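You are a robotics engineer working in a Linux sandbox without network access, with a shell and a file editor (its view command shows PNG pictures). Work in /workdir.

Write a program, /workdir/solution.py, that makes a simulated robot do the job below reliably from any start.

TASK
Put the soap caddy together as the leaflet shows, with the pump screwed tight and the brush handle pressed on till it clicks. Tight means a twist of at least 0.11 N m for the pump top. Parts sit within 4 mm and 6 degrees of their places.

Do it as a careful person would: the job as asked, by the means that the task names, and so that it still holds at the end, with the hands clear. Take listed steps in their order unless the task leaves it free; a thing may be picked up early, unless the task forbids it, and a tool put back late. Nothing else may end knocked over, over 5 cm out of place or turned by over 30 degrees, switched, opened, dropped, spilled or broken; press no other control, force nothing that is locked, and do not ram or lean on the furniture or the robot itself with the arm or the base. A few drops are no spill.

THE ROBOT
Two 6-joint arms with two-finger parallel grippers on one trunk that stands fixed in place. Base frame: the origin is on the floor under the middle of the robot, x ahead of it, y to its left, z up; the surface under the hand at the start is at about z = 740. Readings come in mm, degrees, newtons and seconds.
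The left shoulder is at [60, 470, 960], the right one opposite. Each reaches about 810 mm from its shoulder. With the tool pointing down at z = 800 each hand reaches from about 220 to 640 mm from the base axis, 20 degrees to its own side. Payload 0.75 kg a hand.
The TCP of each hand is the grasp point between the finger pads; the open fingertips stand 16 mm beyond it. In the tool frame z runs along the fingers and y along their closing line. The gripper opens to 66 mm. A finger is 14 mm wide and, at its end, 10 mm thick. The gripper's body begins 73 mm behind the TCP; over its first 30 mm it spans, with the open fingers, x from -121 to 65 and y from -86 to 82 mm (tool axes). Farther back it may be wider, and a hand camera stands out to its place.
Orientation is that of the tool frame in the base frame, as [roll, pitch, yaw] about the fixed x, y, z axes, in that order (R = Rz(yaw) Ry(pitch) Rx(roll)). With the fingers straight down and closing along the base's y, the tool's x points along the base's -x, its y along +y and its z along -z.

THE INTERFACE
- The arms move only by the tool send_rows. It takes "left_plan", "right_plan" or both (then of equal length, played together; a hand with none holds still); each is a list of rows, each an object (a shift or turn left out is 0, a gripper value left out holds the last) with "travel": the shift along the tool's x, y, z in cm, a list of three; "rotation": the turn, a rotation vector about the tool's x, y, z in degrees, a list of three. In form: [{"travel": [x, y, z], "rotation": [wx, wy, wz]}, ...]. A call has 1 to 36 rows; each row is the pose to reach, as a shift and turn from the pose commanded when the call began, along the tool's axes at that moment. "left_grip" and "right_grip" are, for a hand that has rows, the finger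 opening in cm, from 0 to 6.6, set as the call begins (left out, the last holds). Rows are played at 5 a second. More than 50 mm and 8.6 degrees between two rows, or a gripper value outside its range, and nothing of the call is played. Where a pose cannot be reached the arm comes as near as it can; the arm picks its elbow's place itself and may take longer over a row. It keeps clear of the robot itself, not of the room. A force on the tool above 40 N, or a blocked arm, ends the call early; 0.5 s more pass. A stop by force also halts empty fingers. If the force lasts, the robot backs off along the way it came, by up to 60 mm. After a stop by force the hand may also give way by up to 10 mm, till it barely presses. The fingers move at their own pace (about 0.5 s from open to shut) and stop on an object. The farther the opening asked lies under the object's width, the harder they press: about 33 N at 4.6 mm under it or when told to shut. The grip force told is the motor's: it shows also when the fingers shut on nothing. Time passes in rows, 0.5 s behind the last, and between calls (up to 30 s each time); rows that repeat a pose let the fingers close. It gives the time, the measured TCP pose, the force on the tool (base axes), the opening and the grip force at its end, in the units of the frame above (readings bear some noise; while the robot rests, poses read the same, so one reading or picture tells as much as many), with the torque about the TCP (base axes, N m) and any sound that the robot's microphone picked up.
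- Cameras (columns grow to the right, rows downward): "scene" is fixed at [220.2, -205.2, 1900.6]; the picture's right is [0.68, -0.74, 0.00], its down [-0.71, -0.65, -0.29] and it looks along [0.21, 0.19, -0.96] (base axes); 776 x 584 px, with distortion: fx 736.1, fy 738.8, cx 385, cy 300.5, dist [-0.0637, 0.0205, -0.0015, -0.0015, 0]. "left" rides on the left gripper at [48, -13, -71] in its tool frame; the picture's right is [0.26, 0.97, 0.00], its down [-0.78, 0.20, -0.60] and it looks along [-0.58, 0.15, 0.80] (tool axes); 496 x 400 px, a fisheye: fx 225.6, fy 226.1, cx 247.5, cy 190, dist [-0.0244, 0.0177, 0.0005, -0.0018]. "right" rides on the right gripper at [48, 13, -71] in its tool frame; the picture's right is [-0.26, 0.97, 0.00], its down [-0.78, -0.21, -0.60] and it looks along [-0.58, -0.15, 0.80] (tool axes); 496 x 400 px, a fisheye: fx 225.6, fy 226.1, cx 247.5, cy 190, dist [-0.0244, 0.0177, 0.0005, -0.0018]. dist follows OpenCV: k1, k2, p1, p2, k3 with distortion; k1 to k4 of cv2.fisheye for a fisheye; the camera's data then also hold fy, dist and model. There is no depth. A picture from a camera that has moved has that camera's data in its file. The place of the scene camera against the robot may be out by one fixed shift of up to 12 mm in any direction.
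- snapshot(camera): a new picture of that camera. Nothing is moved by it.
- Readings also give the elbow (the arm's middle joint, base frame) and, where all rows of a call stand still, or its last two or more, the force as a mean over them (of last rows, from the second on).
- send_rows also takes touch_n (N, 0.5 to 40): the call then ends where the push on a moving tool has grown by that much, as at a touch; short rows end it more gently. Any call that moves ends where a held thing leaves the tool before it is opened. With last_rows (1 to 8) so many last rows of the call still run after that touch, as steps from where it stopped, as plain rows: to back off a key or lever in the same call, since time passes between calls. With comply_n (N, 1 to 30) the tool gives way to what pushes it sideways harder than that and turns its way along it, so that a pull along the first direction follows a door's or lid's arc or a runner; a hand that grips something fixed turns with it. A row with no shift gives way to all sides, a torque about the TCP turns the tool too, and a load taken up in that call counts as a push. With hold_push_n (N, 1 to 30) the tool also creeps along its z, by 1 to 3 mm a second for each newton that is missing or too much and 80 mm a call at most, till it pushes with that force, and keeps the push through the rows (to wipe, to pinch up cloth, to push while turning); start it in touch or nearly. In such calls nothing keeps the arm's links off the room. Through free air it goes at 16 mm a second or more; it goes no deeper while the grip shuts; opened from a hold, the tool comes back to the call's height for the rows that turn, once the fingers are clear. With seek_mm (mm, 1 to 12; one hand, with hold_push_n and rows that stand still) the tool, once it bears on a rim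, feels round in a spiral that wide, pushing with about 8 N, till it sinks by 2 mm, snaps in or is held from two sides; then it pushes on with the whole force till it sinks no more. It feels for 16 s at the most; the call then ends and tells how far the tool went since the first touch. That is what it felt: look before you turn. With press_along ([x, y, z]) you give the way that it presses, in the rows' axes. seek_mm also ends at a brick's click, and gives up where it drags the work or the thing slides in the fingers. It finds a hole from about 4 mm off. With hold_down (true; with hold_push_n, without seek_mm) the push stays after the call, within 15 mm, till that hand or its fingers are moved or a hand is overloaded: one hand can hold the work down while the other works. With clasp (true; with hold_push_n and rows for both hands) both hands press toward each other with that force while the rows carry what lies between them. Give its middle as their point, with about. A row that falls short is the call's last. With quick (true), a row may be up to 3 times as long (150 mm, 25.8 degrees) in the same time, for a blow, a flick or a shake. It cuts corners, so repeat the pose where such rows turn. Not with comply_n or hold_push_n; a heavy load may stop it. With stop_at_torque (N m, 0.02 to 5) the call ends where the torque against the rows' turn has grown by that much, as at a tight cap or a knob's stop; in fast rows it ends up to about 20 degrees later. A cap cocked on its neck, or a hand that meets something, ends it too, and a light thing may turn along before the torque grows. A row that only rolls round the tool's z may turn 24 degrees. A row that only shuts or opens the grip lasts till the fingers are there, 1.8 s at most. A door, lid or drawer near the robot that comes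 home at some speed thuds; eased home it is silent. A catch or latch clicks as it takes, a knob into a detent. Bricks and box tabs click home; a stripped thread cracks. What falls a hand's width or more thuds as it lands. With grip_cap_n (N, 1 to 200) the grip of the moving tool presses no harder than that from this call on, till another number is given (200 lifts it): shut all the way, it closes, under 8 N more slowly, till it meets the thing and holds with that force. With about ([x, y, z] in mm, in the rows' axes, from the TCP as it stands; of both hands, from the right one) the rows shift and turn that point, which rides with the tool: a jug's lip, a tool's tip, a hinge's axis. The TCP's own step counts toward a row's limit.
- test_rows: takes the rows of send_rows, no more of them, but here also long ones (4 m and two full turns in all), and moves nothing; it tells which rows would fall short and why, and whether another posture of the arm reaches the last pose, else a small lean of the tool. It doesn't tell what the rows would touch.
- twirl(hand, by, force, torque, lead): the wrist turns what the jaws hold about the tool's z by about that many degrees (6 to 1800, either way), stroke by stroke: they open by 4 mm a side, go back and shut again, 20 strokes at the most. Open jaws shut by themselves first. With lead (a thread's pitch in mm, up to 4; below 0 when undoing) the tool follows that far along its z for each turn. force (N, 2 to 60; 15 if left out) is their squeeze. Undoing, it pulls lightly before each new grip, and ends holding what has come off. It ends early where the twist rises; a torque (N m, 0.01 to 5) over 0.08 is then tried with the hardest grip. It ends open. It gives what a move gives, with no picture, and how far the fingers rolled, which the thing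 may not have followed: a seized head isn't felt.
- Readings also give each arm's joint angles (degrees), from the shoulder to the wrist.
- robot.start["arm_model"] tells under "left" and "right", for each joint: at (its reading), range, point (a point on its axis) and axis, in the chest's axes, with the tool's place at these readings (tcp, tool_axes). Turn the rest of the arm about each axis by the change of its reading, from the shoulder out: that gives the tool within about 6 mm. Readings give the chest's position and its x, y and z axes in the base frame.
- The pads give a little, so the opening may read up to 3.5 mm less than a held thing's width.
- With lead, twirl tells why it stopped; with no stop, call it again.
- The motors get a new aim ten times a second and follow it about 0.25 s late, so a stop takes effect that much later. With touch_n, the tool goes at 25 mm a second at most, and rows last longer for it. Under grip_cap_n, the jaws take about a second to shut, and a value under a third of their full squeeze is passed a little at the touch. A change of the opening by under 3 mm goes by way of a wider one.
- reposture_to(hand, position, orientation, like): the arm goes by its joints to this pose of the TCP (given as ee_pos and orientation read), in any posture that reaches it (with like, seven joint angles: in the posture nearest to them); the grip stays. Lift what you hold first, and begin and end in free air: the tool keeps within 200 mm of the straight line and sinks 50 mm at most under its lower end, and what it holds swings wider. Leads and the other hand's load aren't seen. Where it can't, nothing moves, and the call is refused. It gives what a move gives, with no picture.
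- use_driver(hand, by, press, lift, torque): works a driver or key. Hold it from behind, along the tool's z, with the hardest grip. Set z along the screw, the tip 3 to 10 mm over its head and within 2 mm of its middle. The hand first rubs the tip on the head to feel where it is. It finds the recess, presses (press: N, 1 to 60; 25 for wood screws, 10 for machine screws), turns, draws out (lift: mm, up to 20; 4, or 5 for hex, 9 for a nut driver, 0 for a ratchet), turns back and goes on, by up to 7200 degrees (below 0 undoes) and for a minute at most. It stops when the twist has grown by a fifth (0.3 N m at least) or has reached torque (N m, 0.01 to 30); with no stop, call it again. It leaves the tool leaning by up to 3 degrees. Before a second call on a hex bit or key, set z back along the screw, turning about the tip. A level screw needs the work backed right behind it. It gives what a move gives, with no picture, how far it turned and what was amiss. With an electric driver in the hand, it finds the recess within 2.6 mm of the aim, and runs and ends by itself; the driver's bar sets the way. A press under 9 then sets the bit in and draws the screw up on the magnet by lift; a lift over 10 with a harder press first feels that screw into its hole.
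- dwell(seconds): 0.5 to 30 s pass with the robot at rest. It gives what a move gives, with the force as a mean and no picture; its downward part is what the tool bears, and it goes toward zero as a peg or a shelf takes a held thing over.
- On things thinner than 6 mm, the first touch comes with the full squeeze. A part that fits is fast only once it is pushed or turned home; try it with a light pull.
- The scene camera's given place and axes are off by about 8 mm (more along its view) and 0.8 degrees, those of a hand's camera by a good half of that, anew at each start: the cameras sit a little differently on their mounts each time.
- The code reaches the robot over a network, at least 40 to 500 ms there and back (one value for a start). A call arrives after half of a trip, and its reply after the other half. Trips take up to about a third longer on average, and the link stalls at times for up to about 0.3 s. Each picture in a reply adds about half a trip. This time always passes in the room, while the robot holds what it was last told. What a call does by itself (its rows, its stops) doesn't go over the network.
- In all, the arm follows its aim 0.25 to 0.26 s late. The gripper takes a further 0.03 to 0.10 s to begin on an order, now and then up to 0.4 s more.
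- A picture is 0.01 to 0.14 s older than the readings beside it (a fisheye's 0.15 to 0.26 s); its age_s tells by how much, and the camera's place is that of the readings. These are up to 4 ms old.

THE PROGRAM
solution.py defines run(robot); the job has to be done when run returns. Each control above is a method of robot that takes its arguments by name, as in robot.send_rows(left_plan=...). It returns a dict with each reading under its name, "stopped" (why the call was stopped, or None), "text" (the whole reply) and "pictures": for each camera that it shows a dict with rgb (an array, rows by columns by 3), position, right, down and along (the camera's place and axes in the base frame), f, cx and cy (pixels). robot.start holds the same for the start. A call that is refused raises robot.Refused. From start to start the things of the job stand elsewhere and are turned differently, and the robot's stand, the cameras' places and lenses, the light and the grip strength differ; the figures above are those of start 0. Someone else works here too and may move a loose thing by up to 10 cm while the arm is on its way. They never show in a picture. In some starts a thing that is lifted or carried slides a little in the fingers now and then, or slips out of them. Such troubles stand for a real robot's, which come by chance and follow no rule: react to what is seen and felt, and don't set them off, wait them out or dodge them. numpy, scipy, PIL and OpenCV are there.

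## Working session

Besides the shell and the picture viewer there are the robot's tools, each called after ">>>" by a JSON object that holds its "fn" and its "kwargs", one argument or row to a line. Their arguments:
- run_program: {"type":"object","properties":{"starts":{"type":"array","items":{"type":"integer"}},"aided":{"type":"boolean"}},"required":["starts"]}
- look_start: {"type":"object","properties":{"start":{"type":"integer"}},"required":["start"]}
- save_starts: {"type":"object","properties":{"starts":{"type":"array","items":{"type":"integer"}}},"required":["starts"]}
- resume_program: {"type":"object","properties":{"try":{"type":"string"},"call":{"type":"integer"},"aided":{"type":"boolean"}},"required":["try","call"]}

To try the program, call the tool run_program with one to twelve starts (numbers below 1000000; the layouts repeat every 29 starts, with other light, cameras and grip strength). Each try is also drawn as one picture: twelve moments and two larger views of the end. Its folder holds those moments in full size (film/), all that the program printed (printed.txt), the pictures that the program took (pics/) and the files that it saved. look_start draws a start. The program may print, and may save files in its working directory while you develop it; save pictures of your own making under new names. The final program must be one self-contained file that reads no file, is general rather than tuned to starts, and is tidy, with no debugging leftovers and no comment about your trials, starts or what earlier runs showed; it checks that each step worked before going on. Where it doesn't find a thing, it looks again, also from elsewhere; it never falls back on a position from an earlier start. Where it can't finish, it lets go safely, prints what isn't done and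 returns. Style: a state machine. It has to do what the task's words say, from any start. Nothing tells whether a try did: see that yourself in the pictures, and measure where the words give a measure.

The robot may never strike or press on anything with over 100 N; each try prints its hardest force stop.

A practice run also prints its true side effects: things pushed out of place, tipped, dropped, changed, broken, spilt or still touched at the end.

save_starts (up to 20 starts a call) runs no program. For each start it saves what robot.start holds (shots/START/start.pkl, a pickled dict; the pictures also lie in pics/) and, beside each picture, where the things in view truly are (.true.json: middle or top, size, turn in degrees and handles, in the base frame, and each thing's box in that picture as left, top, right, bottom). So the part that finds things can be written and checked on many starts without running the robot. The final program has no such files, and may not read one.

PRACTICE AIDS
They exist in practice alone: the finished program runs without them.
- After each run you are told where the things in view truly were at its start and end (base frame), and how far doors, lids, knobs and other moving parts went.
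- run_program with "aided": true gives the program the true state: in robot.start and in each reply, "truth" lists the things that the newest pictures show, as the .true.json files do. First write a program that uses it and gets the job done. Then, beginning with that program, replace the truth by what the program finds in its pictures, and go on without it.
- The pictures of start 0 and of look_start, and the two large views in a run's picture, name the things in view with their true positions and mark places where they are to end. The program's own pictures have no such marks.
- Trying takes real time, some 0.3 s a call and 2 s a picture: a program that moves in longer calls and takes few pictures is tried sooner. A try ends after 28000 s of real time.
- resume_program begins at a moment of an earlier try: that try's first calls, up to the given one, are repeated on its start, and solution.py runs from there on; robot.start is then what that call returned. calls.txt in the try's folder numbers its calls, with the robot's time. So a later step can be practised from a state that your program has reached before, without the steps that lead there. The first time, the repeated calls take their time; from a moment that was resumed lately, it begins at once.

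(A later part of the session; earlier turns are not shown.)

```bash
cd /workdir; cat src/e_world.py
```

```text
from d_view import *
# ---------------------------------------------------------------- the estimate of the world

MOUNT = {"left": pose((48.0, -12.7, -70.0), from_vector((-31.15, -23.96, 72.45))),
         "right": pose((48.0, 12.8, -70.5), from_vector((-25.68, -33.37, 100.82)))}
JOINT_ERROR = np.array([1.5, 1.0, 1.2, 3.0, 2.0, 3.0])
JOINT_PLAY = np.array([0.2, 0.2, 0.25, 0.35, 0.35, 0.35])
PADS = pose(8 * UP)
PICTURE_ERROR = np.diag([0.08, 0.08, 0.08, 0.05, 0.05, 0.05]) ** 2
SURE_FIT, GOOD_FIT, FAIR_FIT = 0.75, 0.66, 0.58  # shares of a part's edges that the picture bears out

# How each part lies on the table: its poses at yaw 0, the yaws worth trying, and the doubt in its height and lean.
FLAT = (0.2, 0.2)
ANY_YAW, HALF_TURN = range(0, 360, 10), range(0, 180, 10)
RESTS = {"leaflet": ([I4], range(-105, -74, 3), (4.0, 1.5)), "dish": ([I4], ANY_YAW, FLAT), "frame": ([I4], HALF_TURN, FLAT),
         "grid": ([I4], HALF_TURN, FLAT), "stand": ([I4], ANY_YAW, FLAT),
         "bottle": ([I4], [0], FLAT), "handle": ([I4], [0], FLAT), "head": ([I4], [0], FLAT),
         "rail": ([pose((0, 0, 4.0), rot_x(-87.9))], ANY_YAW, (0.7, 0.7)),
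         "pump": ([pose((0, 0, 26.0), rot_y(98) @ rot_z(a)) for a in (-13, 193)], ANY_YAW, (5.0, 12.0))}
PARTITIONS = ("partition 1", "partition 2")
RESTS.update(dict.fromkeys(PARTITIONS, ([pose((0, 0, 2.5), rot_y(90 * u)) for u in SIDES], HALF_TURN, FLAT)))
REVERSIBLE = ("grid", "frame", *PARTITIONS)
PLACED = (*REVERSIBLE, "bottle", "pump", "head", "handle", "rail")


def resting(name, rest, xy, yaw):
    """The pose of a part that lies on the table in this way with its middle over xy."""
    M = pose((0, 0, TABLE), rot_z(yaw)) @ rest
    return shifted(M, [*(xy - apply(M, SHAPES[name].middle)[:2]), 0])


def upright(name, M):
    """The same pose, but the right way up if the part is alike at both ends."""
    middle = SHAPES[name].middle
    return M @ pose(middle, rot_x(180)) @ pose(-middle) if M[2, 2] < 0 and name in REVERSIBLE else M


def unlike(name, A, B):
    """How far the surface of a part at one pose strays from that at another."""
    return SHAPES[name].distances(apply(inv(B) @ A, SHAPES[name].skin[:, :3])).max()


def distinct(name, poses, count):
    """The first so many of a part's poses that differ from each other."""
    found = []
    for M in poses:
        if len(found) < count and all(unlike(name, M, N) > 6 for N in found):
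            found.append(M)
    return found


def spun(M, point, angles):
    """Pose M turned about the vertical through a point, by each of the angles."""
    return [pose(point, rot_z(a)) @ shifted(M, -point) for a in angles]


def camera_pose(cam):
    return pose(cam["position"], Rotation.from_matrix(np.column_stack([cam[k] for k in ("right", "down", "along")])).as_matrix())


class World:
    """A Kalman filter over the errors of both arms, of the cameras' mounts and of the parts' poses.

    Each part's pose is kept against its holder: the table (None), a hand or another part.
    """

    def __init__(self, scene):
        keys = ["scene"] + [(hand, k) for hand in HANDS for k in ("joints", "play", "mount")] + list(SHAPES)
        self.block = {key: np.arange(6 * i, 6 * i + 6) for i, key in enumerate(keys)}
        self.x, self.P = np.zeros(6 * len(keys)), np.zeros((6 * len(keys), 6 * len(keys)))
        self.scene = camera_pose(scene)
        self.base, self.holder, self.q, self.opening, self.lost = {}, {}, {}, {}, []
        self.forget("scene", [8, 8, 12, 0.7, 0.7, 0.7])
        for hand in HANDS:
            self.forget((hand, "joints"), JOINT_ERROR)
            self.forget((hand, "play"), JOINT_PLAY)
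            self.forget((hand, "mount"), [3.8, 3.0, 4.5, 0.3, 0.25, 0.3])
        self.gain = {camera: np.ones(3) for camera in ("scene", *HANDS)}
        self.random = np.random.default_rng(0)

    # -- bookkeeping

    def forget(self, key, sigma):
        k = self.block[key]
        self.x[k], self.P[k], self.P[:, k] = 0, 0, 0
        self.loosen(key, sigma)

    def loosen(self, key, sigma):
        """Adds doubt. A part turns about its middle or, in a hand, about the pads."""
        J = np.diag(np.array(sigma, float))
        if self.holder.get(key) in HANDS:
            J[:3, 3:] = np.radians(np.cross(J[3:, 3:], apply(inv(PADS) @ self.base[key], SHAPES[key].middle))).T
        self.P[np.ix_(self.block[key], self.block[key])] += J @ J.T

    def put(self, name, M, holder, sigma):
        """Sets a part's pose (given in the base frame); sigma is its doubt along and about the holder's axes."""
        self.base[name], self.holder[name] = M if holder is None else inv(self.where(holder)) @ M, holder
        self.forget(name, sigma)
        self.lost = [n for n in self.lost if n != name]
        for partition, slot in zip(PARTITIONS, STAND_SLOTS):
            if name == "stand" and partition not in self.base:
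                self.put(partition, M @ slot, name, [0.5, 1, 0.2, 0.5, 1.5, 1])

    def lose(self, name):
        """Enters a part as lost near where it was last."""
        self.put(name, self.where(name), None, [5] * 6)
        self.lost.append(name)

    def expect(self, name, M, sigma):
        """Takes in that a part lies at a pose in its holder's frame, within sigma."""
        k, middle, now = self.block[name], SHAPES[name].middle, inv(self.where(self.holder[name])) @ self.where(name)
        gain = self.P[:, k] @ np.linalg.inv(self.P[np.ix_(k, k)] + np.diag(sigma) ** 2)
        self.x = self.x + gain @ np.r_[apply(M, middle) - apply(now, middle), to_vector(M[:3, :3] @ now[:3, :3].T)]
        self.P = self.P - gain @ self.P[k]

    def saved(self):
        return [v.copy() for v in (self.x, self.P, self.base, self.holder, self.lost)]

    def restore(self, saved):
        self.x, self.P, self.base, self.holder, self.lost = (v.copy() for v in saved)

    def swap(self, a, b):
        """Exchanges the names of two like parts."""
        order = np.arange(len(self.x))
        order[self.block[a]], order[self.block[b]] = self.block[b], self.block[a]
        self.x, self.P = self.x[order], self.P[np.ix_(order, order)]
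        for table in (self.base, self.holder):
            table[a], table[b] = table[b], table[a]

    def read(self, hand, q, opening):
        """Takes an arm's readings; the play in its joints is known the less the farther they have moved."""
        if hand in self.q:
            moved = np.abs(q - self.q[hand])
            keep = np.exp(-(moved + 0.2 * moved.max()) / 40)
            k = self.block[hand, "play"]
            self.x[k] *= keep
            self.P[k] *= keep[:, None]
            self.P[:, k] *= keep
            self.loosen((hand, "play"), JOINT_PLAY * np.sqrt(1 - keep**2))
        self.q[hand], self.opening[hand] = q, opening

    def joint_error(self, hand, x=None):
        x = self.x if x is None else x
        return x[self.block[hand, "joints"]] + x[self.block[hand, "play"]]

    def joints(self, hand, x=None):
        """An arm's true joint angles."""
        return self.q[hand] + self.joint_error(hand, x)

    def where(self, name, x=None):
        """The pose of a part or of a hand's tool."""
        x = self.x if x is None else x
        if name in HANDS:
            return forward(name, self.joints(name, x))
        d, M, middle = x[self.block[name]], self.base[name], SHAPES[name].middle
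        R = from_vector(d[3:]) @ M[:3, :3]
        M = pose(apply(M, middle) + d[:3] - R @ middle, R)
        return M if self.holder[name] is None else self.where(self.holder[name], x) @ M

    def mount(self, hand, x=None):
        d = (self.x if x is None else x)[self.block[hand, "mount"]]
        return pose(MOUNT[hand][:3, 3] + d[:3], from_vector(d[3:]) @ MOUNT[hand][:3, :3])

    def eye(self, camera, x=None):
        if camera == "scene":
            return self.scene @ nudge((self.x if x is None else x)[self.block["scene"]])
        return self.where(camera, x) @ self.mount(camera, x)

    def shape(self, name):
        return finger_shape(round(4 * self.opening[name]) / 4) if name in HANDS else SHAPES[name]

    def riders(self, name):
        """All parts that move with this part or hand."""
        direct = [n for n in self.base if self.holder[n] == name]
        return direct + [n for d in direct for n in self.riders(d)]

    def held(self, hand):
        return next(iter(self.riders(hand)), None)

    def root(self, name):
        """The hand, or the part on the table, that carries a part."""
        return self.root(self.holder[name]) if self.holder.get(name) else name

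    def known(self):
        """The parts that aren't lost."""
        gone = self.lost + [n for name in self.lost for n in self.riders(name)]
        return [n for n in self.base if n not in gone]

    def parts(self, without=(), x=None):
        """Shape and pose of the parts."""
        return [(SHAPES[n], self.where(n, x)) for n in self.known() if n not in without]

    def arm(self, hand, x=None):
        return arm_things(hand, self.joints(hand, x), self.opening[hand])

    def scenery(self, camera, without=(), x=None):
        """All that can get into a camera's view."""
        return self.parts(without, x) + self.arms_in_view(camera, x)

    def arms_in_view(self, camera, x=None):
        return [thing for hand in HANDS for thing in self.arm(hand, x)[:1 if hand == camera else 4]]

    def causes(self, name):
        """The blocks of the state that a pose depends on."""
        if name is None:
            return []
        if name in HANDS:
            return [(name, "joints"), (name, "play")]
        return [name] + (self.causes(self.holder[name]) if name != "scene" else [])

    def linearised(self, function, keys, x):
        """A pose that depends on the state, and its rates of change in its own axes."""
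        M, H = function(x), np.zeros((6, len(x)))
        back = inv(M)
        for i in np.concatenate([self.block[k] for k in set(keys)]):
            y = x.copy()
            y[i] += 1e-3
            D = (back @ function(y) - I4) / 1e-3
            H[:, i] = np.r_[D[:3, 3], np.degrees([D[2, 1], D[0, 2], D[1, 0]])]
        return M, H

    def seen_from(self, camera, name, x):
        """The pose of a thing's middle in a camera's frame, linearised."""
        keys = self.causes(name) + self.causes(camera) + ([(camera, "mount")] if camera in HANDS else [])
        middle = pose(self.shape(name).middle)
        return self.linearised(lambda y: inv(self.eye(camera, y)) @ self.where(name, y) @ middle, keys, x)

    def doubt(self, name, point, other):
        """The covariance of a point of one thing, and of its turn, against another thing, in the first one's axes."""
        keys = self.causes(name) + self.causes(other)
        H = self.linearised(lambda y: inv(self.where(other, y)) @ self.where(name, y) @ pose(point), keys, self.x)[1]
        return H @ self.P @ H.T

    # -- looking

    def view(self, camera, cam):
        view = View(camera, cam, self.eye(camera), self.arms_in_view(camera), self.gain[camera])
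        self.gain[camera] = view.gain
        return view

    def edges(self, view, name, x, reach):
        back = inv(self.eye(view.camera, x))
        things = [(shape, back @ M) for shape, M in self.scenery(view.camera, x=x)]
        return Edges(view, self.shape(name), back @ self.where(name, x), things, reach)

    def fit(self, view, name, guess=None):
        """Fits a thing's edges in a picture, from the estimate or from a guess at its pose.

        Gives the share of its edges that were met, their length in pixels, and the state and covariance that follow.
        """
        x = self.x
        M, H = self.seen_from(view.camera, name, x)
        cloud = H @ self.P @ H.T + PICTURE_ERROR
        if guess is not None:
            aim = inv(self.eye(view.camera)) @ guess @ pose(self.shape(name).middle)
            share = np.linalg.inv(cloud + np.diag([2.0, 2, 2, 3, 3, 3]) ** 2)
            x, cloud = x + self.P @ H.T @ share @ between(M, aim), cloud - cloud @ share @ cloud
        for turn in range(3):
            M, H = self.seen_from(view.camera, name, x)
            spread, mean = H @ self.P @ H.T + PICTURE_ERROR, H @ (self.x - x)
            moves, blurs, reach = np.zeros((1, 6)), (1.0, 0.7, 0.5, 0.4), 4
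            if turn == 0:
                rates = self.edges(view, name, x, 1).rates
                if len(rates) < 8:
                    return 0.0, 0.0, self.x, self.P
                wide = np.sqrt(np.percentile(np.einsum("ni,ij,nj->n", rates, cloud, rates), 80))
                reach = np.clip(3 * wide, 4, 30)
            edges = self.edges(view, name, x, reach)
            if edges.count < 8:
                return 0.0, 0.0, self.x, self.P
            if turn == 0 and wide > 0.6:
                blur = np.clip(wide / 3, 0.8, 3.5)
                moves = self.random.multivariate_normal(np.zeros(6), 1.3 * cloud, int(np.clip(150 * wide, 100, 1200)), method="eigh")
                moves = np.r_[moves[np.argsort(-edges.worth(moves, blur))[:15]], np.zeros((1, 6))]
                blurs = np.geomspace(blur, 0.5, 7)
            trust = 1 / 12 if turn == 0 else 1 / (12 + edges.length.sum() / 20)
            moves, information = edges.settle(moves, mean, spread, blurs, trust)
            strain = np.einsum("ki,ij,kj->k", moves - mean, np.linalg.inv(spread), moves - mean)
            k = np.argmax(edges.worth(moves, 0.5) - strain / 2)
            x = self.x + self.P @ H.T @ np.linalg.solve(spread, moves[k] - mean)
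        information = information[k]
        link = self.P @ H.T
        P = self.P - link @ np.linalg.solve(np.eye(6) + information @ spread, information) @ link.T
        self.last = (edges, moves[k], strain[k])  # DEV
        return edges.share(moves[k]), edges.length.sum(), x, (P + P.T) / 2

    def find_fingers(self, view):
        """Learns how a hand's camera sits from the dark outline of the fingers. Gives whether they fitted."""
        hand, k = view.camera, self.block[view.camera, "mount"]
        points, along, _ = self.shape(hand).samples(np.zeros(3))
        back = inv(self.mount(hand))
        uv = project(view.cam, apply(back, points))
        normal = unit(project(view.cam, apply(back, points + 0.01 * along)) - uv)[:, ::-1] * [-1, 1]
        normal *= np.sign(points[:, 1:2])
        shifts = np.stack(np.meshgrid(*(np.arange(-n, n + 1.0) for n in (14, 11, 16))), -1).reshape(-1, 3)
        light = cv2.GaussianBlur(np.log(view.rgb.max(2) + 15) - view.like[..., ROBOT], (0, 0), 1)
        uv = project(view.cam, apply(back, points[::2] - shifts[:, None]))
        contrast = np.tanh(sampled(light, uv + 2 * normal[::2]) - sampled(light, uv - 2 * normal[::2])).mean(1)
        before = self.saved()
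        self.x[k[:3]] += shifts[contrast.argmax()]
        self.P[k[:3]] = self.P[:, k[:3]] = 0
        self.loosen((hand, "mount"), [1.2, 1.2, 1.2, 0, 0, 0])
        share, _, self.x, self.P = self.fit(view, hand)
        if share < 0.8:
            self.restore(before)
        return share >= 0.8

    def refine(self, view, name):
        """Fits a thing where it is expected, and takes the fit over if it is good. Gives the share of its edges that were met."""
        rates = self.edges(view, name, self.x, 1).rates
        if len(rates) < 8:
            return 0.0
        H = self.seen_from(view.camera, name, self.x)[1]
        guess, on_table = None, self.holder[name] is None
        if on_table and np.percentile(np.einsum("ni,ij,nj->n", rates, H @ self.P @ H.T, rates), 80) > 7**2:
            middle = apply(self.where(name), SHAPES[name].middle)
            score, guess = self.search(view, name, spun(self.where(name), middle, (-6, -3, 0, 3, 6)), 60)[0]
            if score < 0.25:
                return 0.0
        if on_table:
            height, lean = RESTS[name][2]
            self.loosen(name, [0.3, 0.3, height / 20, lean / 10, lean / 10, 0.2])
        share, length, x, P = self.fit(view, name, guess)
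        self.note = f"{name} {share:.2f}/{self.last[2]:.0f}" if length else ""  # DEV
        if share >= GOOD_FIT and length > 40:
            self.x, self.P = x, P
        return share * (length > 40)

    def shows(self, view, name):
        """Whether enough of a part should be in a picture to tell if it is there."""
        return self.edges(view, name, self.x, 1).telling.sum() > (60 if view.camera == "scene" else 130)

    def look(self, view, first=()):
        """Refines all parts that show well in a picture, the largest first. Gives how well each of them fitted."""
        size = {n: self.edges(view, n, self.x, 1).length.sum() for n in self.known() if n != "leaflet"}
        order = sorted((n for n in size if size[n] > 150 or n in first), key=lambda n: (n not in first, -size[n]))
        self.notes = []  # DEV
        shares = {}
        for name in order:
            self.note = name + " -"  # DEV
            shares[name] = self.refine(view, name)
            self.notes.append(self.note)  # DEV
        return shares

    def agreement(self, views, name):
        """The share of a part's edges that the pictures bear out, all in all."""
        shares, lengths = np.array([self.fit(view, name)[:2] for view in views]).T
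        return shares @ lengths**0.5 / (np.sum(lengths**0.5) + 0.5)

    # -- searching

    def search(self, view, name, poses, radius, cell=2.0):
        """The poses, each moved over the table to where the colours of the part and its riders suit best."""
        group = [name] + self.riders(name)
        shapes = [(SHAPES[n], inv(self.where(name)) @ self.where(n)) for n in group]
        return view.search(self.eye(view.camera), shapes, self.scenery(view.camera, group), poses, radius, cell)

    def find(self, view, name, spots, radius, least=FAIR_FIT):
        """Searches for a part that rests on the table near one of the spots, and keeps it if it is found."""
        rests, yaws, (height, lean) = RESTS[name]
        before, sigma = self.saved(), [25, 25, height, lean, lean, 10]
        self.put(name, I4, None, sigma)
        rough = [self.search(view, name, [resting(name, r, xy, a) for a in yaws], radius, 3.0)[0] for xy in spots for r in rests]
        rough = [M for score, M in sorted(rough, key=lambda f: -f[0])[:4] if score > 0.15]
        trials = []
        for M, flip in itertools.product(rough, (0, 180) if name in ("dish", "stand") else (0,)):
            middle = apply(M, SHAPES[name].middle)
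            score, M = self.search(view, name, spun(M, middle, flip + np.arange(-9, 10, 3) if len(yaws) > 1 else [0]), 14)[0]
            if score > 0.2 and not any(norm(between(M, t[2])) < 5 for t in trials):
                self.put(name, M, None, sigma)
                share, length, x, P = self.fit(view, name, M)
                trials.append((score + share * (length > 30), share, M, x, P))
        self.trials = sorted([t[:2] for t in trials])[::-1]  # DEV
        best = max(trials, key=lambda t: t[0], default=None)
        if best is None or best[0] < 1.08 or best[1] < least:
            self.restore(before)
            return False
        self.base[name], self.x, self.P = best[2:]
        self.loosen(name, [2, 2, height / 2, lean / 1.5, lean / 1.5, 2])
        return True

    def sighted(self, view, name, spots):
        """The pose in which a part seems to rest on the table, in a list that is empty if it doesn't show."""
        before = self.saved()
        poses = [self.where(name)] if self.find(view, name, spots, 95) else []
        self.restore(before)
        return poses

    def strayed(self, views, name):
        """The likeliest poses of a part that has slid between the fingers, or of the pump that has turned on its bottle."""
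        M, holder = self.where(name), self.holder[name]
        plane, angles, reach = M, range(0, 360, 5), 4
        if holder in HANDS:
            plane, angles, reach = self.where(holder) @ PADS @ pose(R=rot_x(90)), both_ways(42, 3), 36
        poses = [plane @ pose(R=rot_z(a)) @ inv(plane) @ M for a in angles]
        shifts = np.array([plane[:3, :2] @ xy for xy in itertools.product(both_ways(reach, 2), repeat=2) if np.hypot(*xy) < reach + 1])
        scores = sum(view.outline_match(SHAPES[name], poses, shifts, self.parts([name] + self.riders(name))) for view in views)
        best = zip(*np.unravel_index(np.argsort(-scores, axis=None)[:300], scores.shape))
        return distinct(name, (shifted(poses[i], shifts[j]) for i, j in best), 4)

    def hunt(self, views, name, low, high, cell):
        """The likeliest poses of a lost part, in any attitude, within a box: where the pictures agree on its colours."""
        skin, others = SHAPES[name].skin, self.parts([name] + self.riders(name))
        materials, kind = np.unique(skin[:, 3].astype(int), return_inverse=True)
        grid = np.stack(np.meshgrid(*(np.arange(a, b, cell) for a, b in zip(low, high)), indexing="ij"), -1)
        votes, seen = zip(*(view.evidence(grid.reshape(-1, 3), materials, others) for view in views))
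        field = ((sum(votes) - 0.2) / (sum(seen)[:, None] + 0.5)).astype(np.float32).reshape(*grid.shape[:3], -1)
        field = np.pad(field, [(1, 1)] * 3 + [(0, 0)], constant_values=-1)
        soft = gaussian_filter(np.maximum(field, 0), [4 / cell] * 3 + [0], mode="constant") + 0.1 * field

        def score(field, middles, turns):
            cells = (middles[:, None] + (skin[:, :3] - SHAPES[name].middle) @ turns.transpose(0, 2, 1) - low) / cell + 1.5
            return field[(*np.moveaxis(np.clip(cells.astype(int), 0, np.array(field.shape[:3]) - 1), -1, 0), kind)].mean(1)

        count, random = 3000, self.random
        level = np.array([1, 1, 1] if name in PLACED else [0, 0, 1])
        weight = np.maximum(soft[1:-1, 1:-1, 1:-1].max(3).ravel(), 0).astype(float) ** 2 + 1e-12
        angles = random.uniform(0, 360, (count, 3))
        angles[::2, :2] = np.round(angles[::2, :2] / 90) * 90
        turns = Rotation.from_euler("xyz", angles * level, degrees=True).as_matrix()
        on_skin = skin[random.integers(len(skin), size=count), :3] - SHAPES[name].middle
        middles = grid.reshape(-1, 3)[random.choice(len(weight), count, p=weight / weight.sum())] - np.einsum("nij,nj->ni", turns, on_skin)
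        for step, size in enumerate(np.geomspace(14, 1.0, 9)):
            stage = soft if step < 6 else field
            scores = score(stage, middles, turns)
            keep = np.argsort(-scores)[:max(60, count >> step)]
            middles, turns, scores = middles[keep], turns[keep], scores[keep]
            for _ in range(5 + 5 * step):
                shift, turn = random.normal(0, size, (2, len(keep), 3)) * random.uniform(0, 1, (2, len(keep), 1))
                turned = Rotation.from_rotvec(turn * level * 1.3 / SHAPES[name].radius).as_matrix() @ turns
                tried = score(stage, middles + shift, turned)
                better = tried > scores
                middles[better], turns[better], scores[better] = (middles + shift)[better], turned[better], tried[better]
        return distinct(name, [upright(name, pose(middles[k], turns[k]) @ pose(-SHAPES[name].middle)) for k in np.argsort(-scores)], 5)

    def adopt(self, views, name, poses, holder, sigma, least):
        """Fits a part in the pictures from each of the poses, and keeps the best if that share of its edges is met."""
        before = self.saved()
        best = least, before
        self.trials = []  # DEV
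        for M in poses:
            self.restore(before)
            self.put(name, M, holder, sigma)
            for view in views:
                share, _, x, P = self.fit(view, name)
                if share > 0.45:
                    self.x, self.P = x, P
            share = self.agreement(views, name)
            self.trials.append(round(float(share), 2))  # DEV
            if share > best[0]:
                best = share, self.saved()
        self.restore(best[1])
        print("   adopt", name, self.trials, name in self.base and between(poses[0], self.where(name)))  # DEV
        return best[1] is not before

    def search_around(self, views, name, M):
        """Searches for a part in any attitude around a pose. Gives whether it was found."""
        middle, reach = apply(M, SHAPES[name].middle)[:2], SHAPES[name].radius + 70
        poses = self.hunt(views, name, np.r_[middle - reach, TABLE], np.r_[middle + reach, TABLE + 175], 4)
        return self.adopt(views, name, [M] + poses, None, [4, 4, 4, 6, 6, 6], 0.68)

    def regain(self, views, name):
        """Searches around for a part that doesn't fit where it was. Gives whether it was found."""
        M, holder, root = self.where(name), self.holder[name], self.root(name)
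        if holder in (*HANDS, "bottle"):
            sigma, now = [2, 1.5, 2, 4, 4, 4], self.agreement(views, name)
            found = self.adopt(views[::-1], name, [M], holder, sigma, max(now + 0.05, 0.85)) \
                or self.adopt(views, name, [M] + self.strayed(views, name), holder, sigma, max(now + 0.08, GOOD_FIT)) or now > FAIR_FIT
            if found or holder in HANDS:
                return found
        if holder is None and any(self.find(view, name, [apply(M, SHAPES[name].middle)[:2]], 130, 0.75) for view in views):
            return True
        if holder and root in self.known() and all(self.refine(view, root) < GOOD_FIT for view in views) and self.regain(views, root):
            M = self.where(name)
        return self.adopt(views, name, [M], holder, [3] * 6, 0.75) or len(views) > 1 and self.search_around(views, name, M) \
            or self.adopt(views, name, [M], holder, [3] * 6, FAIR_FIT)
```

```bash
cd /workdir; for s in 5156 124; do echo == $s; grep -v -E '^    arrive|^   look' runs/037_start$s/trace.txt | cut -c1-180 | awk '!(/refused/ && n++>2)' | grep -v ' recover ' | head -90; done
```

```text
== 5156
0 survey None t=0 real=0
3 calibrate None t=10 real=212
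17 choose None t=93 real=302
17 seek None t=93 real=302
   adopt pump [0.43, 0.21, 0.19, 0.18, 0.18, 0.18] False
   adopt pump [0.7, 0.31, 0.38, 0.29, 0.39, 0.4] [-0.1  8.9 -8.5  6.  -0.5  3.6]
43 choose pump t=210 real=522
   review dish 0.54
44 approach grid t=210 real=531 right cost 1.8 z [ 0.3  0.  -1. ] at [-4.5  0.  18. ] w 57.8 to dish False
In approach: the right arm has no clear way
In recover: the right arm's move was refused: 6.62 is not a number from 0 to 6.6
In recover: the right arm's move was refused: 6.62 is not a number from 0 to 6.6
In recover: the right arm's move was refused: 6.62 is not a number from 0 to 6.6
133 finish grid t=296 real=599
Not done: grid, frame, partition 1, partition 2, bottle, pump, head, handle, rail.
== 124
0 survey None t=0 real=0
3 calibrate None t=8 real=211
17 choose None t=84 real=297
18 approach grid t=84 real=303 left cost 1.2 z [ 0.1  0.  -1. ] at [-2.3  0.  18. ] w 57.8 to dish False
24 grip grid t=98 real=326
  width 57.1 of 57.8 [ 0.2 -1.5  1.8  0.1 -0.1 -0. ]
28 lift grid t=106 real=334
  slid [-0.1  0.1  1.9  0.2  0.  -0.2] sunk 9.732822108795556 7.698215928516365
30 carry grid t=108 real=340
31 watch grid t=114 real=347
32 insert grid t=123 real=366
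  hover [ 0.7  0.6 21.8  0.2 -0.3  0. ] [0.4 0.3 0.2 0.3 0.1 0.2]
  settled [ 0.4 -0.1 20.6 -0.1 -0.1 -0.1]
  lowered 3.0 [ 0.5 -0.7  4.6 -0.1 -0.  -0.1]
  lowered 0.0 [ 0.7 -0.5  4.4 -0.  -0.  -0.1]
43 press grid t=142 real=409
  pressed [ 0.2  0.1  2.5 -0.1  0.5 -0.1] [-0.9, 0.9, 12.1] 0
46 release grid t=144 real=419
50 check grid t=152 real=428
  placed grid [ 0.9 -1.7  3.   0.9  0.7 -0.3]
52 choose grid t=152 real=435
53 approach frame t=152 real=442 left cost 0.6 z [ 0.  0. -1.] at [ 0.   0.  46.5] w 57.8 to dish False
59 grip frame t=172 real=463
  width 57.4 of 57.8 [-0.1 -0.2  0.9 -0.  -0.1 -0.3]
62 lift frame t=179 real=470
  slid [ 0.2  0.1  1.1  0.2 -0.1 -0.4] sunk 31.260627300247826 30.0
64 carry frame t=181 real=477
65 watch frame t=190 real=492
66 insert frame t=193 real=497
  hover [ 0.1  1.  14.1  0.1  0.3 -0. ] [0.4 0.3 0.2 0.2 0.1 0.2]
  settled [ 0.5 -0.4 12.2  0.   0.1 -0.3]
  lowered -4.0 [ 1.   0.4 -0.5  0.2 -0.2 -0.2]
75 press frame t=208 real=531
  pressed [ 1.1  0.3 -0.1  0.2  0.6 -0.1] [-1.5, 1.9, 10.0] 0
78 release frame t=210 real=540
82 check frame t=218 real=548
  placed frame [ 1.1  0.1  0.  -0.1  0.6  0.1]
84 choose frame t=218 real=553
85 approach partition 1 t=218 real=560 right cost 4.1 z [-0.7  0.  -0.7] at [12.6  0.  78.3] w 51 to frame False
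91 grip partition 1 t=233 real=577
  width 49.8 of 51 [-0.8 -0.5  0.6  0.  -0.2  0.1]
94 lift partition 1 t=239 real=583
  slid [-0.  -0.1 -0.1  0.1 -0.2 -0.4] sunk 6.433905012941025 6.560758761669298
96 carry partition 1 t=241 real=588
98 watch partition 1 t=253 real=601
99 insert partition 1 t=260 real=617
  hover [ 0.8  0.2 62.3 -0.4 -0.6  0.5] [0.3 0.2 0.2 0.2 0.2 0.3]
  settled [-0.1 -0.2 61.3  0.1 -0.3  0.2]
  lowered 46.0 [ 0.1 -0.2 43.6  0.1 -0.2  0. ]
  lowered 34.5 [ 0.2 -0.  35.2  0.2 -0.1 -0. ]
  lowered 23.0 [ 0.4 -0.4 22.4  0.2 -0.2  0. ]
  lowered 11.5 [ 0.  -0.2 13.   0.3  0.   0.1]
  lowered 0.0 [ 0.5 -0.5  0.5  0.2 -0.1  0.1]
114 press partition 1 t=287 real=658
  pressed [ 0.5 -0.5 -0.   0.1  0.6 -0.1] [-0.4, 1.4, 3.3] 0
117 release partition 1 t=289 real=666
121 check partition 1 t=298 real=676
  placed partition 1 [ 0.1 -0.4 -0.1 -0.1  0.2 -0.3]
123 choose partition 1 t=298 real=683
124 approach partition 2 t=298 real=687 right cost 4.3 z [-0.7  0.  -0.7] at [12.6  0.  78.3] w 51 to frame False
130 grip partition 2 t=316 real=708
  width 49.8 of 51 [ 0.9  0.6  0.4 -0.2 -0.  -0.1]
133 lift partition 2 t=323 real=714
  slid [ 0.6 -0.1 -1.   0.1 -0.3 -0.1] sunk 6.028113569761032 6.560758761669298
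135 carry partition 2 t=325 real=720
136 watch partition 2 t=331 real=726
137 insert partition 2 t=336 real=735
  hover [-0.4 -1.1 63.6 -0.1 -0.1  0.3] [0.2 0.3 0.2 0.2 0.2 0.2]
  settled [ 0.5 -0.7 63.1 -0.2 -0.2 -0.2]
  lowered 46.0 [-0.7 -0.8 45.4  0.2 -0.   0.3]
  lowered 34.5 [-0.3 -0.8 33.3  0.1 -0.   0.2]
  lowered 23.0 [-0.8 -0.6 22.8  0.2  0.   0.3]
  lowered 11.5 [-0.3 -0.4 11.2  0.1 -0.   0.1]
  lowered 0.0 [-0.6 -0.2  0.2  0.1  0.1  0.2]
152 press partition 2 t=364 real=777
  pressed [ 0.6 -0.6 -0.  -0.  -1.2 -0.3] [1.1, 2.0, 2.3] 0
155 release partition 2 t=366 real=786
159 check partition 2 t=374 real=794
  placed partition 2 [ 0.2 -0.6 -0.2  0.1 -1.8 -0.1]
161 choose partition 2 t=374 real=800
162 approach bottle t=374 real=804 left cost 0.3 z [ 0.  0. -1.] at [ 0.   0.  81.5] w 48.6 to frame False
In approach: the left arm has no clear way
In recover: the left arm's move was refused: 6.63 is not a number from 0 to 6.6
In recover: the left arm's move was refused: 6.63 is not a number from 0 to 6.6
In recover: the left arm's move was refused: 6.63 is not a number from 0 to 6.6
251 finish bottle t=474 real=882
Not done: bottle, pump, head, handle, rail.
```

```bash
cd /workdir; cat src/f_plan.py | head -290
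```

```text
from e_world import *
# ---------------------------------------------------------------- grips and places

FINGERTIP = np.array([0.0, 0.0, 16.5])
WIDE = 66.0
X, Y = I3[0], I3[1]


class Grip(NamedTuple):
    tool: np.ndarray  # the tool's pose in the part's frame
    width: float
    opening: float  # with which the fingers come and go
    cost: float


def pinches(point, closing, toward, width, depth, leans, cost=0.0, berth=12.0):
    """Grips on a point, depth behind the fingertips: from the given direction, leaning about the closing line."""
    grips = []
    for lean in leans:
        z = from_vector(closing * lean) @ toward
        R = np.column_stack([np.cross(closing, z), closing, z])
        grips.append(Grip(pose(point - R @ (FINGERTIP - depth * UP), R), width, min(WIDE, width + berth), cost))
    return grips


def round_grips(height, width, depth, leans, cost=0.0, berth=12.0):
    """Grips from all sides on something that is round about the part's z."""
    return [g for a in range(0, 360, 15) for g in pinches(height * UP, rot_z(a) @ Y, -UP, width, depth, leans, cost, berth)]


def plate_grips(point, closing, toward, width, cost):
    """Grips across a plate, with the fingertips level with its back, on which the point lies."""
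    return [g for u in SIDES for lean in both_ways(48, 8)
            for g in pinches(point - toward * (1.2 + 0.06 * abs(lean)), u * closing, toward, width, 0, [lean], cost)]


STEEP = both_ways(60, 10)
SIDEWAYS, ASKEW = ([u * a for u in SIDES for a in leans] for leans in (range(75, 181, 15), range(45, 136, 15)))
GRIPS = {
    "grid": [g for x in (0, -8, 8, -14, 14, -35, 35, -60, 60, -85, 85) for g in plate_grips(x * X, Y, -UP, 57.8, abs(x) / 30)]
            + [g for u, v, x in itertools.product(SIDES, SIDES, (-60, -20, 20, 60))
               for g in pinches(np.array([x, 18 * v, 4]), u * UP, -v * Y, 8, 6, both_ways(45, 15), 1 + abs(x) / 30)],
    "frame": [g for u in SIDES for x in (0, -25, 25, -55, 55, -80, 80) for skew, z, depth in ((0, 42, 12), (-9, 50, 6), (9, 50, 6))
              for g in pinches(np.array([x, 0, z]), u * rot_x(skew) @ Y, rot_x(skew) @ -UP, 57.8, depth, both_ways(56, 8),
                               (x / 40) ** 2 + abs(skew) / 4)]
             + [g for u, v, x in itertools.product(SIDES, SIDES, (0, -40, 40, -75, 75))
                for g in pinches(np.array([x, 27 * v, 30]), u * UP, -v * Y, 60, 12, both_ways(45, 15), 1 + (x / 50) ** 2)],
    "partition 1": [g for u in SIDES for y in (0, -14, 14) for z, cost in ((52, 0), (62, 0.7), (70, 2))
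                    for g in pinches(np.array([0, y, z]), u * X, -UP, 5, 8, both_ways(70, 10), cost + abs(y) / 20, 14)]
                   + [g for u, v, z in itertools.product(SIDES, SIDES, (15, 37, 59))
                      for g in pinches(np.array([0, 17 * v, z]), u * X, -v * Y, 5, 8, both_ways(45, 15), 1, 14)]
                   + [g for v in SIDES for z in (10, 22, 37, 52, 66) for g in plate_grips(np.array([2.5 * v, 0, z]), Y, v * X, 51, 1 + abs(z - 37) / 30)],
    "bottle": round_grips(73, 48.6, 8, STEEP) + round_grips(103, 21.6, 6, STEEP, 1.0, 16) + round_grips(40, 48.6, 10, SIDEWAYS, 0.5),
    "head": round_grips(36.5, 9.2, 5, both_ways(25, 5), 0.0, 10) + round_grips(25.5, 47.7, 6, [*both_ways(60, 15), *SIDEWAYS], 1.0),
    "handle": round_grips(42, 39.6, 12, STEEP) + round_grips(43, 39.6, 7, [*STEEP, *SIDEWAYS], 0.7) + round_grips(9, 27, 7, SIDEWAYS, 1.0),
    "pump": round_grips(66, 29.5, 10, both_ways(140, 10)) + round_grips(38, 5, 5, ASKEW, 1.5) + round_grips(14, 5, 5, ASKEW, 3.0),
    "rail": [g for x in (0, -22, 22, -44, 44) for a in range(0, 360, 10) for skew in (0, -20, 20, -35, 35)
             for g in pinches(np.array([x, 0, RAIL_BAR]), rot_x(a) @ Y, rot_x(a) @ -UP, 18, 7, [skew], abs(x) / 40 + abs(skew) / 30)],
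}
GRIPS["partition 2"] = GRIPS["partition 1"]


class Place(NamedTuple):
    holder: object  # the part that takes it, or None for a pose in the base frame
    seat: np.ndarray  # its pose there
    gates: tuple = ()  # the heights over the seat at which it meets its guides
    turns: tuple = (0,)  # the turns about its own z that make no difference
    play: float = 0.0  # how far it can shift in its guides
    push: float = 5.0  # the newtons that take it home

    @property
    def entry(self):
        return max(self.gates, default=0)

    def turned(self, angle):
        return self._replace(seat=self.seat @ pose(R=rot_z(angle)))


ROUND, TWO_WAYS = tuple(range(0, 360, 15)), (0, 180)
PLACES = {"grid": Place("dish", pose((0, CELL_Y, DISH_FLOOR)), (17,), TWO_WAYS, 1.3),
          "frame": Place("dish", pose((0, CELL_Y, DISH_FLOOR + 8)), (9,), TWO_WAYS, 1.3),
          "partition 1": Place("frame", pose((-SLOT_X, 0, 0)), (60,), TWO_WAYS, 0.8),
          "partition 2": Place("frame", pose((SLOT_X, 0, 0)), (60,), TWO_WAYS, 0.8),
          "bottle": Place("frame", pose((-CELL_X, 0, 0)), (74,), ROUND, 2.6),
          "pump": Place("bottle", pose((0, 0, 47.5)), (62.5, 5.5), ROUND, 0.8),
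          "head": Place("frame", pose((CELL_X, 0, 0)), (60,), ROUND, 3.0),
          "handle": Place("head", pose((0, 0, 30.1)), (12,), ROUND, 0.3, 25),
          "rail": Place("dish", pose((0, SOCKET_Y, DISH_FLOOR)), (26,), TWO_WAYS, 0.8, 12)}


# ---------------------------------------------------------------- planning

def block(low, high, berth):
    s = Shape(berth)
    s.box(GROUND, low, high, 0)
    s.points = s.done().corners
    return s, I4


FURNITURE = [block((150, -900, 600), (1200, 900, TABLE), 0), block((-300, -700, 600), (178, 700, 835), 10)]
SIDE_BENCH, BENCH_BERTHS = block((150, 0, 600), (1200, 600, TABLE), 0)[0], (90, 25)
WORKSPACE = np.array([220.0, -430, TABLE]), np.array([780.0, 430, TABLE + 150])
STANDOFF, RISE, HOVER = 55.0, 35.0, 14.0


def other(hand):
    return HANDS[hand == "left"]


def clearance(moving, fixed, limit):
    """The least gap between two lists of things, less their berths, and limit at the most."""
    centres = np.array([apply(M, shape.middle) for shape, M in fixed])
    sizes = np.array([shape.radius + shape.berth for shape, _ in fixed])
    for shape, M in moving:
        for i in np.flatnonzero(norm(centres - apply(M, shape.middle)) < sizes + shape.radius + shape.berth + limit):
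            thing, D = fixed[i][0], inv(fixed[i][1]) @ M
            berth = shape.berth + thing.berth
            if (np.abs(apply(D, shape.middle) - thing.middle) < thing.high - thing.middle + shape.radius + berth + limit).all():
                limit = thing.gap(apply(D, shape.points), limit + berth) - berth
                limit = shape.gap(apply(inv(D), thing.points), limit + berth) - berth
    return limit


def strain(q):
    """How ill a posture suits fine work: stretched out, near a joint's end or with a straight wrist. Infinite if it is none."""
    if q is None or (q < JOINT_MIN).any() or (q > JOINT_MAX).any():
        return np.inf
    ends = np.maximum(0, 1 - np.minimum(q - JOINT_MIN, JOINT_MAX - q) / [10, 10, 25, 10, 10, 15])
    return 3 * ends @ ends + 4 * max(0, 1 - abs(q[4]) / 25) ** 2 + (q[3] / 90) ** 2 + 0.3 * (q[5] / 160) ** 2


def sunk(name, grip):
    """How far a part reaches in between the fingers, near enough to be touched by them."""
    x, y, z = (apply(inv(grip.tool), SHAPES[name].points) - FINGERTIP).T
    return -z[(np.abs(x) < 9 - 0.3 * z) & (np.abs(y) > grip.width / 2 - 8) & (np.abs(y) < grip.opening / 2 + 12)].min(initial=-5)


def backed(M, distance):
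    return M @ pose(-distance * UP)


class Planner:
    """Chooses ways and viewpoints that the arms reach and that keep clear of everything."""

    def __init__(self, world):
        self.world = world
        self.area = np.array([[250.0, -330], [600, 330]])
        self.bench_berth = BENCH_BERTHS[0]
        self.home = {hand: self.parking(hand) for hand in HANDS}

    def parking(self, hand):
        """The posture at the table's side in which an arm hides least of it from the scene camera."""
        eye, ahead = self.world.eye("scene")[:3, 3], inverse(hand, pose((300, SHOULDER[hand][1], 980), DOWN))
        rays = unit(np.stack(np.meshgrid(*np.linspace(*WORKSPACE, 16).T), -1).reshape(-1, 3) - eye)

        def cost(q):
            return np.isfinite(cast_all(arm_things(hand, q, WIDE), eye, rays)[0]).mean() + abs(q[0]) / 1000

        return min((ahead + [turn * np.sign(SHOULDER[hand][1]), 0, 0, 0, 0, 0] for turn in range(0, 81, 20)), key=cost)

    def loose(self, without=()):
        """The parts that no hand holds."""
        return self.world.parts([*without, *(n for hand in HANDS for n in self.world.riders(hand))])

    def obstacles(self, without=()):
        """Those parts, the furniture, the benches to both sides, and all room where an unseen leaflet might stand."""
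        benches = [(SIDE_BENCH, pose((0, y, self.bench_berth))) for y in (max(self.area[1, 1], 330) + 60, min(self.area[0, 1], -330) - 660)]
        wall = [(SHAPES["leaflet"], pose((self.area[1, 0] + 15, y, TABLE), rot_z(-90))) for y in (-210, 210)]
        return self.loose(without) + FURNITURE + benches + ([] if "leaflet" in self.world.base else wall)

    def load(self, hand):
        """The parts in a hand, with their poses in the tool's frame."""
        back = inv(self.world.where(hand))
        return [(SHAPES[n], back @ self.world.where(n)) for n in self.world.riders(hand)]

    def moving(self, hand, q, opening=None):
        things = arm_things(hand, q, self.world.opening[hand] if opening is None else opening)
        return things[:3] + [(shape, things[0][1] @ M) for shape, M in self.load(hand)]

    def goal(self, place):
        """The pose of a place; if its holder isn't in its own place yet, the pose that it will have."""
        holder = place.holder
        if holder in PLACES and self.world.holder[holder] != PLACES[holder].holder:
            return self.goal(PLACES[holder]) @ place.seat
        return (I4 if holder is None else self.world.where(holder)) @ place.seat

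    def miss(self, name):
        """How a part lies against its place, turned as near as may be: its shift where it enters its guide, and its turn."""
        place = PLACES[name]
        D = pose(-place.entry * UP) @ inv(self.goal(place)) @ self.world.where(name) @ pose(place.entry * UP)
        yaw = heading(D[:3, 0])
        return between(I4, D @ pose(R=rot_z(-yaw if place.turns == ROUND else wrapped(yaw, 180) - yaw)))

    def seated(self, name):
        """Whether a part is down in its guides; beside them or on top of them it would be farther off."""
        miss = self.miss(name)
        return norm(miss[:2]) < PLACES[name].play + 4.5 and -14 < miss[2] < 4 and norm(miss[3:]) < 7

    def settle(self, name):
        """Enters a seated part as resting in its place."""
        world, place, miss = self.world, PLACES[name], self.miss(name)
        M = world.where(name) if place.turns == ROUND else self.goal(place) @ nudge(miss)
        world.put(name, M, place.holder, [1, 1, 1, 1, 1, 3 if place.turns == ROUND else 0.6])
        seat = place.seat @ pose(R=rot_z(heading((inv(self.goal(place)) @ M)[:3, 0]) * (place.turns == ROUND)))
        lean = 0.3 if name in ("grid", "frame", "bottle", "head") else 2
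        world.expect(name, seat, [place.play + 0.5, place.play + 0.5, 20 if name == "pump" else 0.3, lean, lean, 20])

    def rise(self, name):
        """How far a part has to go straight up to be clear of the others."""
        M, others = self.world.where(name), self.loose([name] + self.world.riders(name))
        return next((h for h in np.arange(RISE, 120, 10) if clearance([(SHAPES[name], shifted(M, h * UP))], others, 6) >= 6), RISE)

    # -- ways

    def raised(self, hand, q, height):
        """A posture with the tool that much higher, drawn in if it has to be."""
        M = shifted(forward(hand, q), height * UP)
        inward = unit((SHOULDER[hand] - backed(M, HAND)[:3, 3]) * [1, 1, 0])
        for pull in range(0, 200, 10):
            lifted = inverse(hand, shifted(M, pull * inward), q)
            if lifted is not None and lifted[2] > min(q[2], 30) and (lifted[3:] > JOINT_MIN[3:]).all() and (lifted[3:] < JOINT_MAX[3:]).all():
                return lifted
        return q

    def route(self, hand, end, opening=None):
        """Postures that lead an arm to the posture end, well clear of things; None if there are none."""
        start = self.world.joints(hand)
        fixed = self.obstacles() + self.moving(other(hand), self.world.joints(other(hand))) + self.world.arm(other(hand))[3:]
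        load, opening = self.load(hand), self.world.opening[hand] if opening is None else opening

        def gap(q, limit):
            things = arm_things(hand, q, opening)
            return clearance(things[:3] + [(shape, things[0][1] @ M) for shape, M in load], fixed, limit)

        def length(a, b):
            return np.abs(b - a) @ [9, 9, 7, 3, 4, 2.5]

        ends = [(start, gap(start, 20)), (end, gap(end, 20))]
        if ends[1][1] < 0:
            return None

        @functools.lru_cache(maxsize=None)
        def free(a, b, margin):
            a, b, done = np.array(a), np.array(b), 0.0
            while done < length(a, b):
                q = a + (b - a) * done / length(a, b)
                need = min(margin, *(g - 1.5 + 0.05 * length(q, e) for e, g in ends))
                room = gap(q, need + 45) - need
                if room < 0:
                    return False
                done += max(room, 10)
            return True

        heights = (70, 120, 180) if self.world.lost else (0, 30, 70, 120, 180)
        outs, ins = ([self.raised(hand, q, h) for h in heights] for q in (start, end))
        ways = [[start, a, b, end] for a in outs for b in ins]
        ways += [[start, a, c, b, end] for a in outs for b in ins for c in (self.raised(hand, (a + b) / 2, 90), self.home[hand])]
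        ways.sort(key=lambda way: sum(length(a, b) + 40 * (length(a, b) > 1) for a, b in zip(way, way[1:])))
        for margin, way in itertools.product((20, 8), ways):
            if all(free(tuple(a), tuple(b), margin) for a, b in zip(way, way[1:])):
                return [b for a, b in zip(way, way[1:]) if length(a, b) > 1] or [end]
        return None

    # -- viewpoints

    def viewpoint(self, hand, subjects, point, keep_off=(), shun=()):
        """The posture from which a hand's camera tells most about how the subjects (shapes with poses) lie at a point.

        keep_off are things to come, which it leaves room for and looks past; shun are postures not to take again.
        """
        world = self.world
        fixed = self.obstacles()
        sight = unit(np.array([-0.36, 0, 0.93]))
        options = []
        for azimuth, slope, distance, roll in itertools.product(range(0, 360, 30), (20, 35, 55), (160, 210, 270, 340), range(0, 360, 90)):
            R = rot_z(azimuth) @ rot_y(90 + slope) @ rot_z(roll) @ aligning(sight, UP)
            M = pose(point - R @ (distance * sight + world.mount(hand)[:3, 3]), R)
            q = inverse(hand, M)
            if strain(q) < 4 and all(np.abs(q - s).max() > 25 for s in shun):
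                options.append((q, M))
        hiding = self.loose() + list(keep_off[:3]) + list(subjects)
        scored = []
        for q, M in options:
            eye = M @ world.mount(hand)
            doubt = sum(np.linalg.inv(self.information(eye, hiding + [(finger_shape(WIDE), M)], *s, point)) for s in subjects)
            weights = np.array([1, 1, 0.5, 1, 1, 1])
            scored.append((np.log(np.diag(doubt) @ weights) + 0.15 * strain(q) + 0.002 * np.abs(q - world.joints(hand)).max(), q))
        for _, q in sorted(scored, key=lambda s: s[0]):
            things = arm_things(hand, q, WIDE)[:3]
            if clearance(things, fixed, 15) >= 15 and clearance(things, keep_off, 10) >= 10:
```

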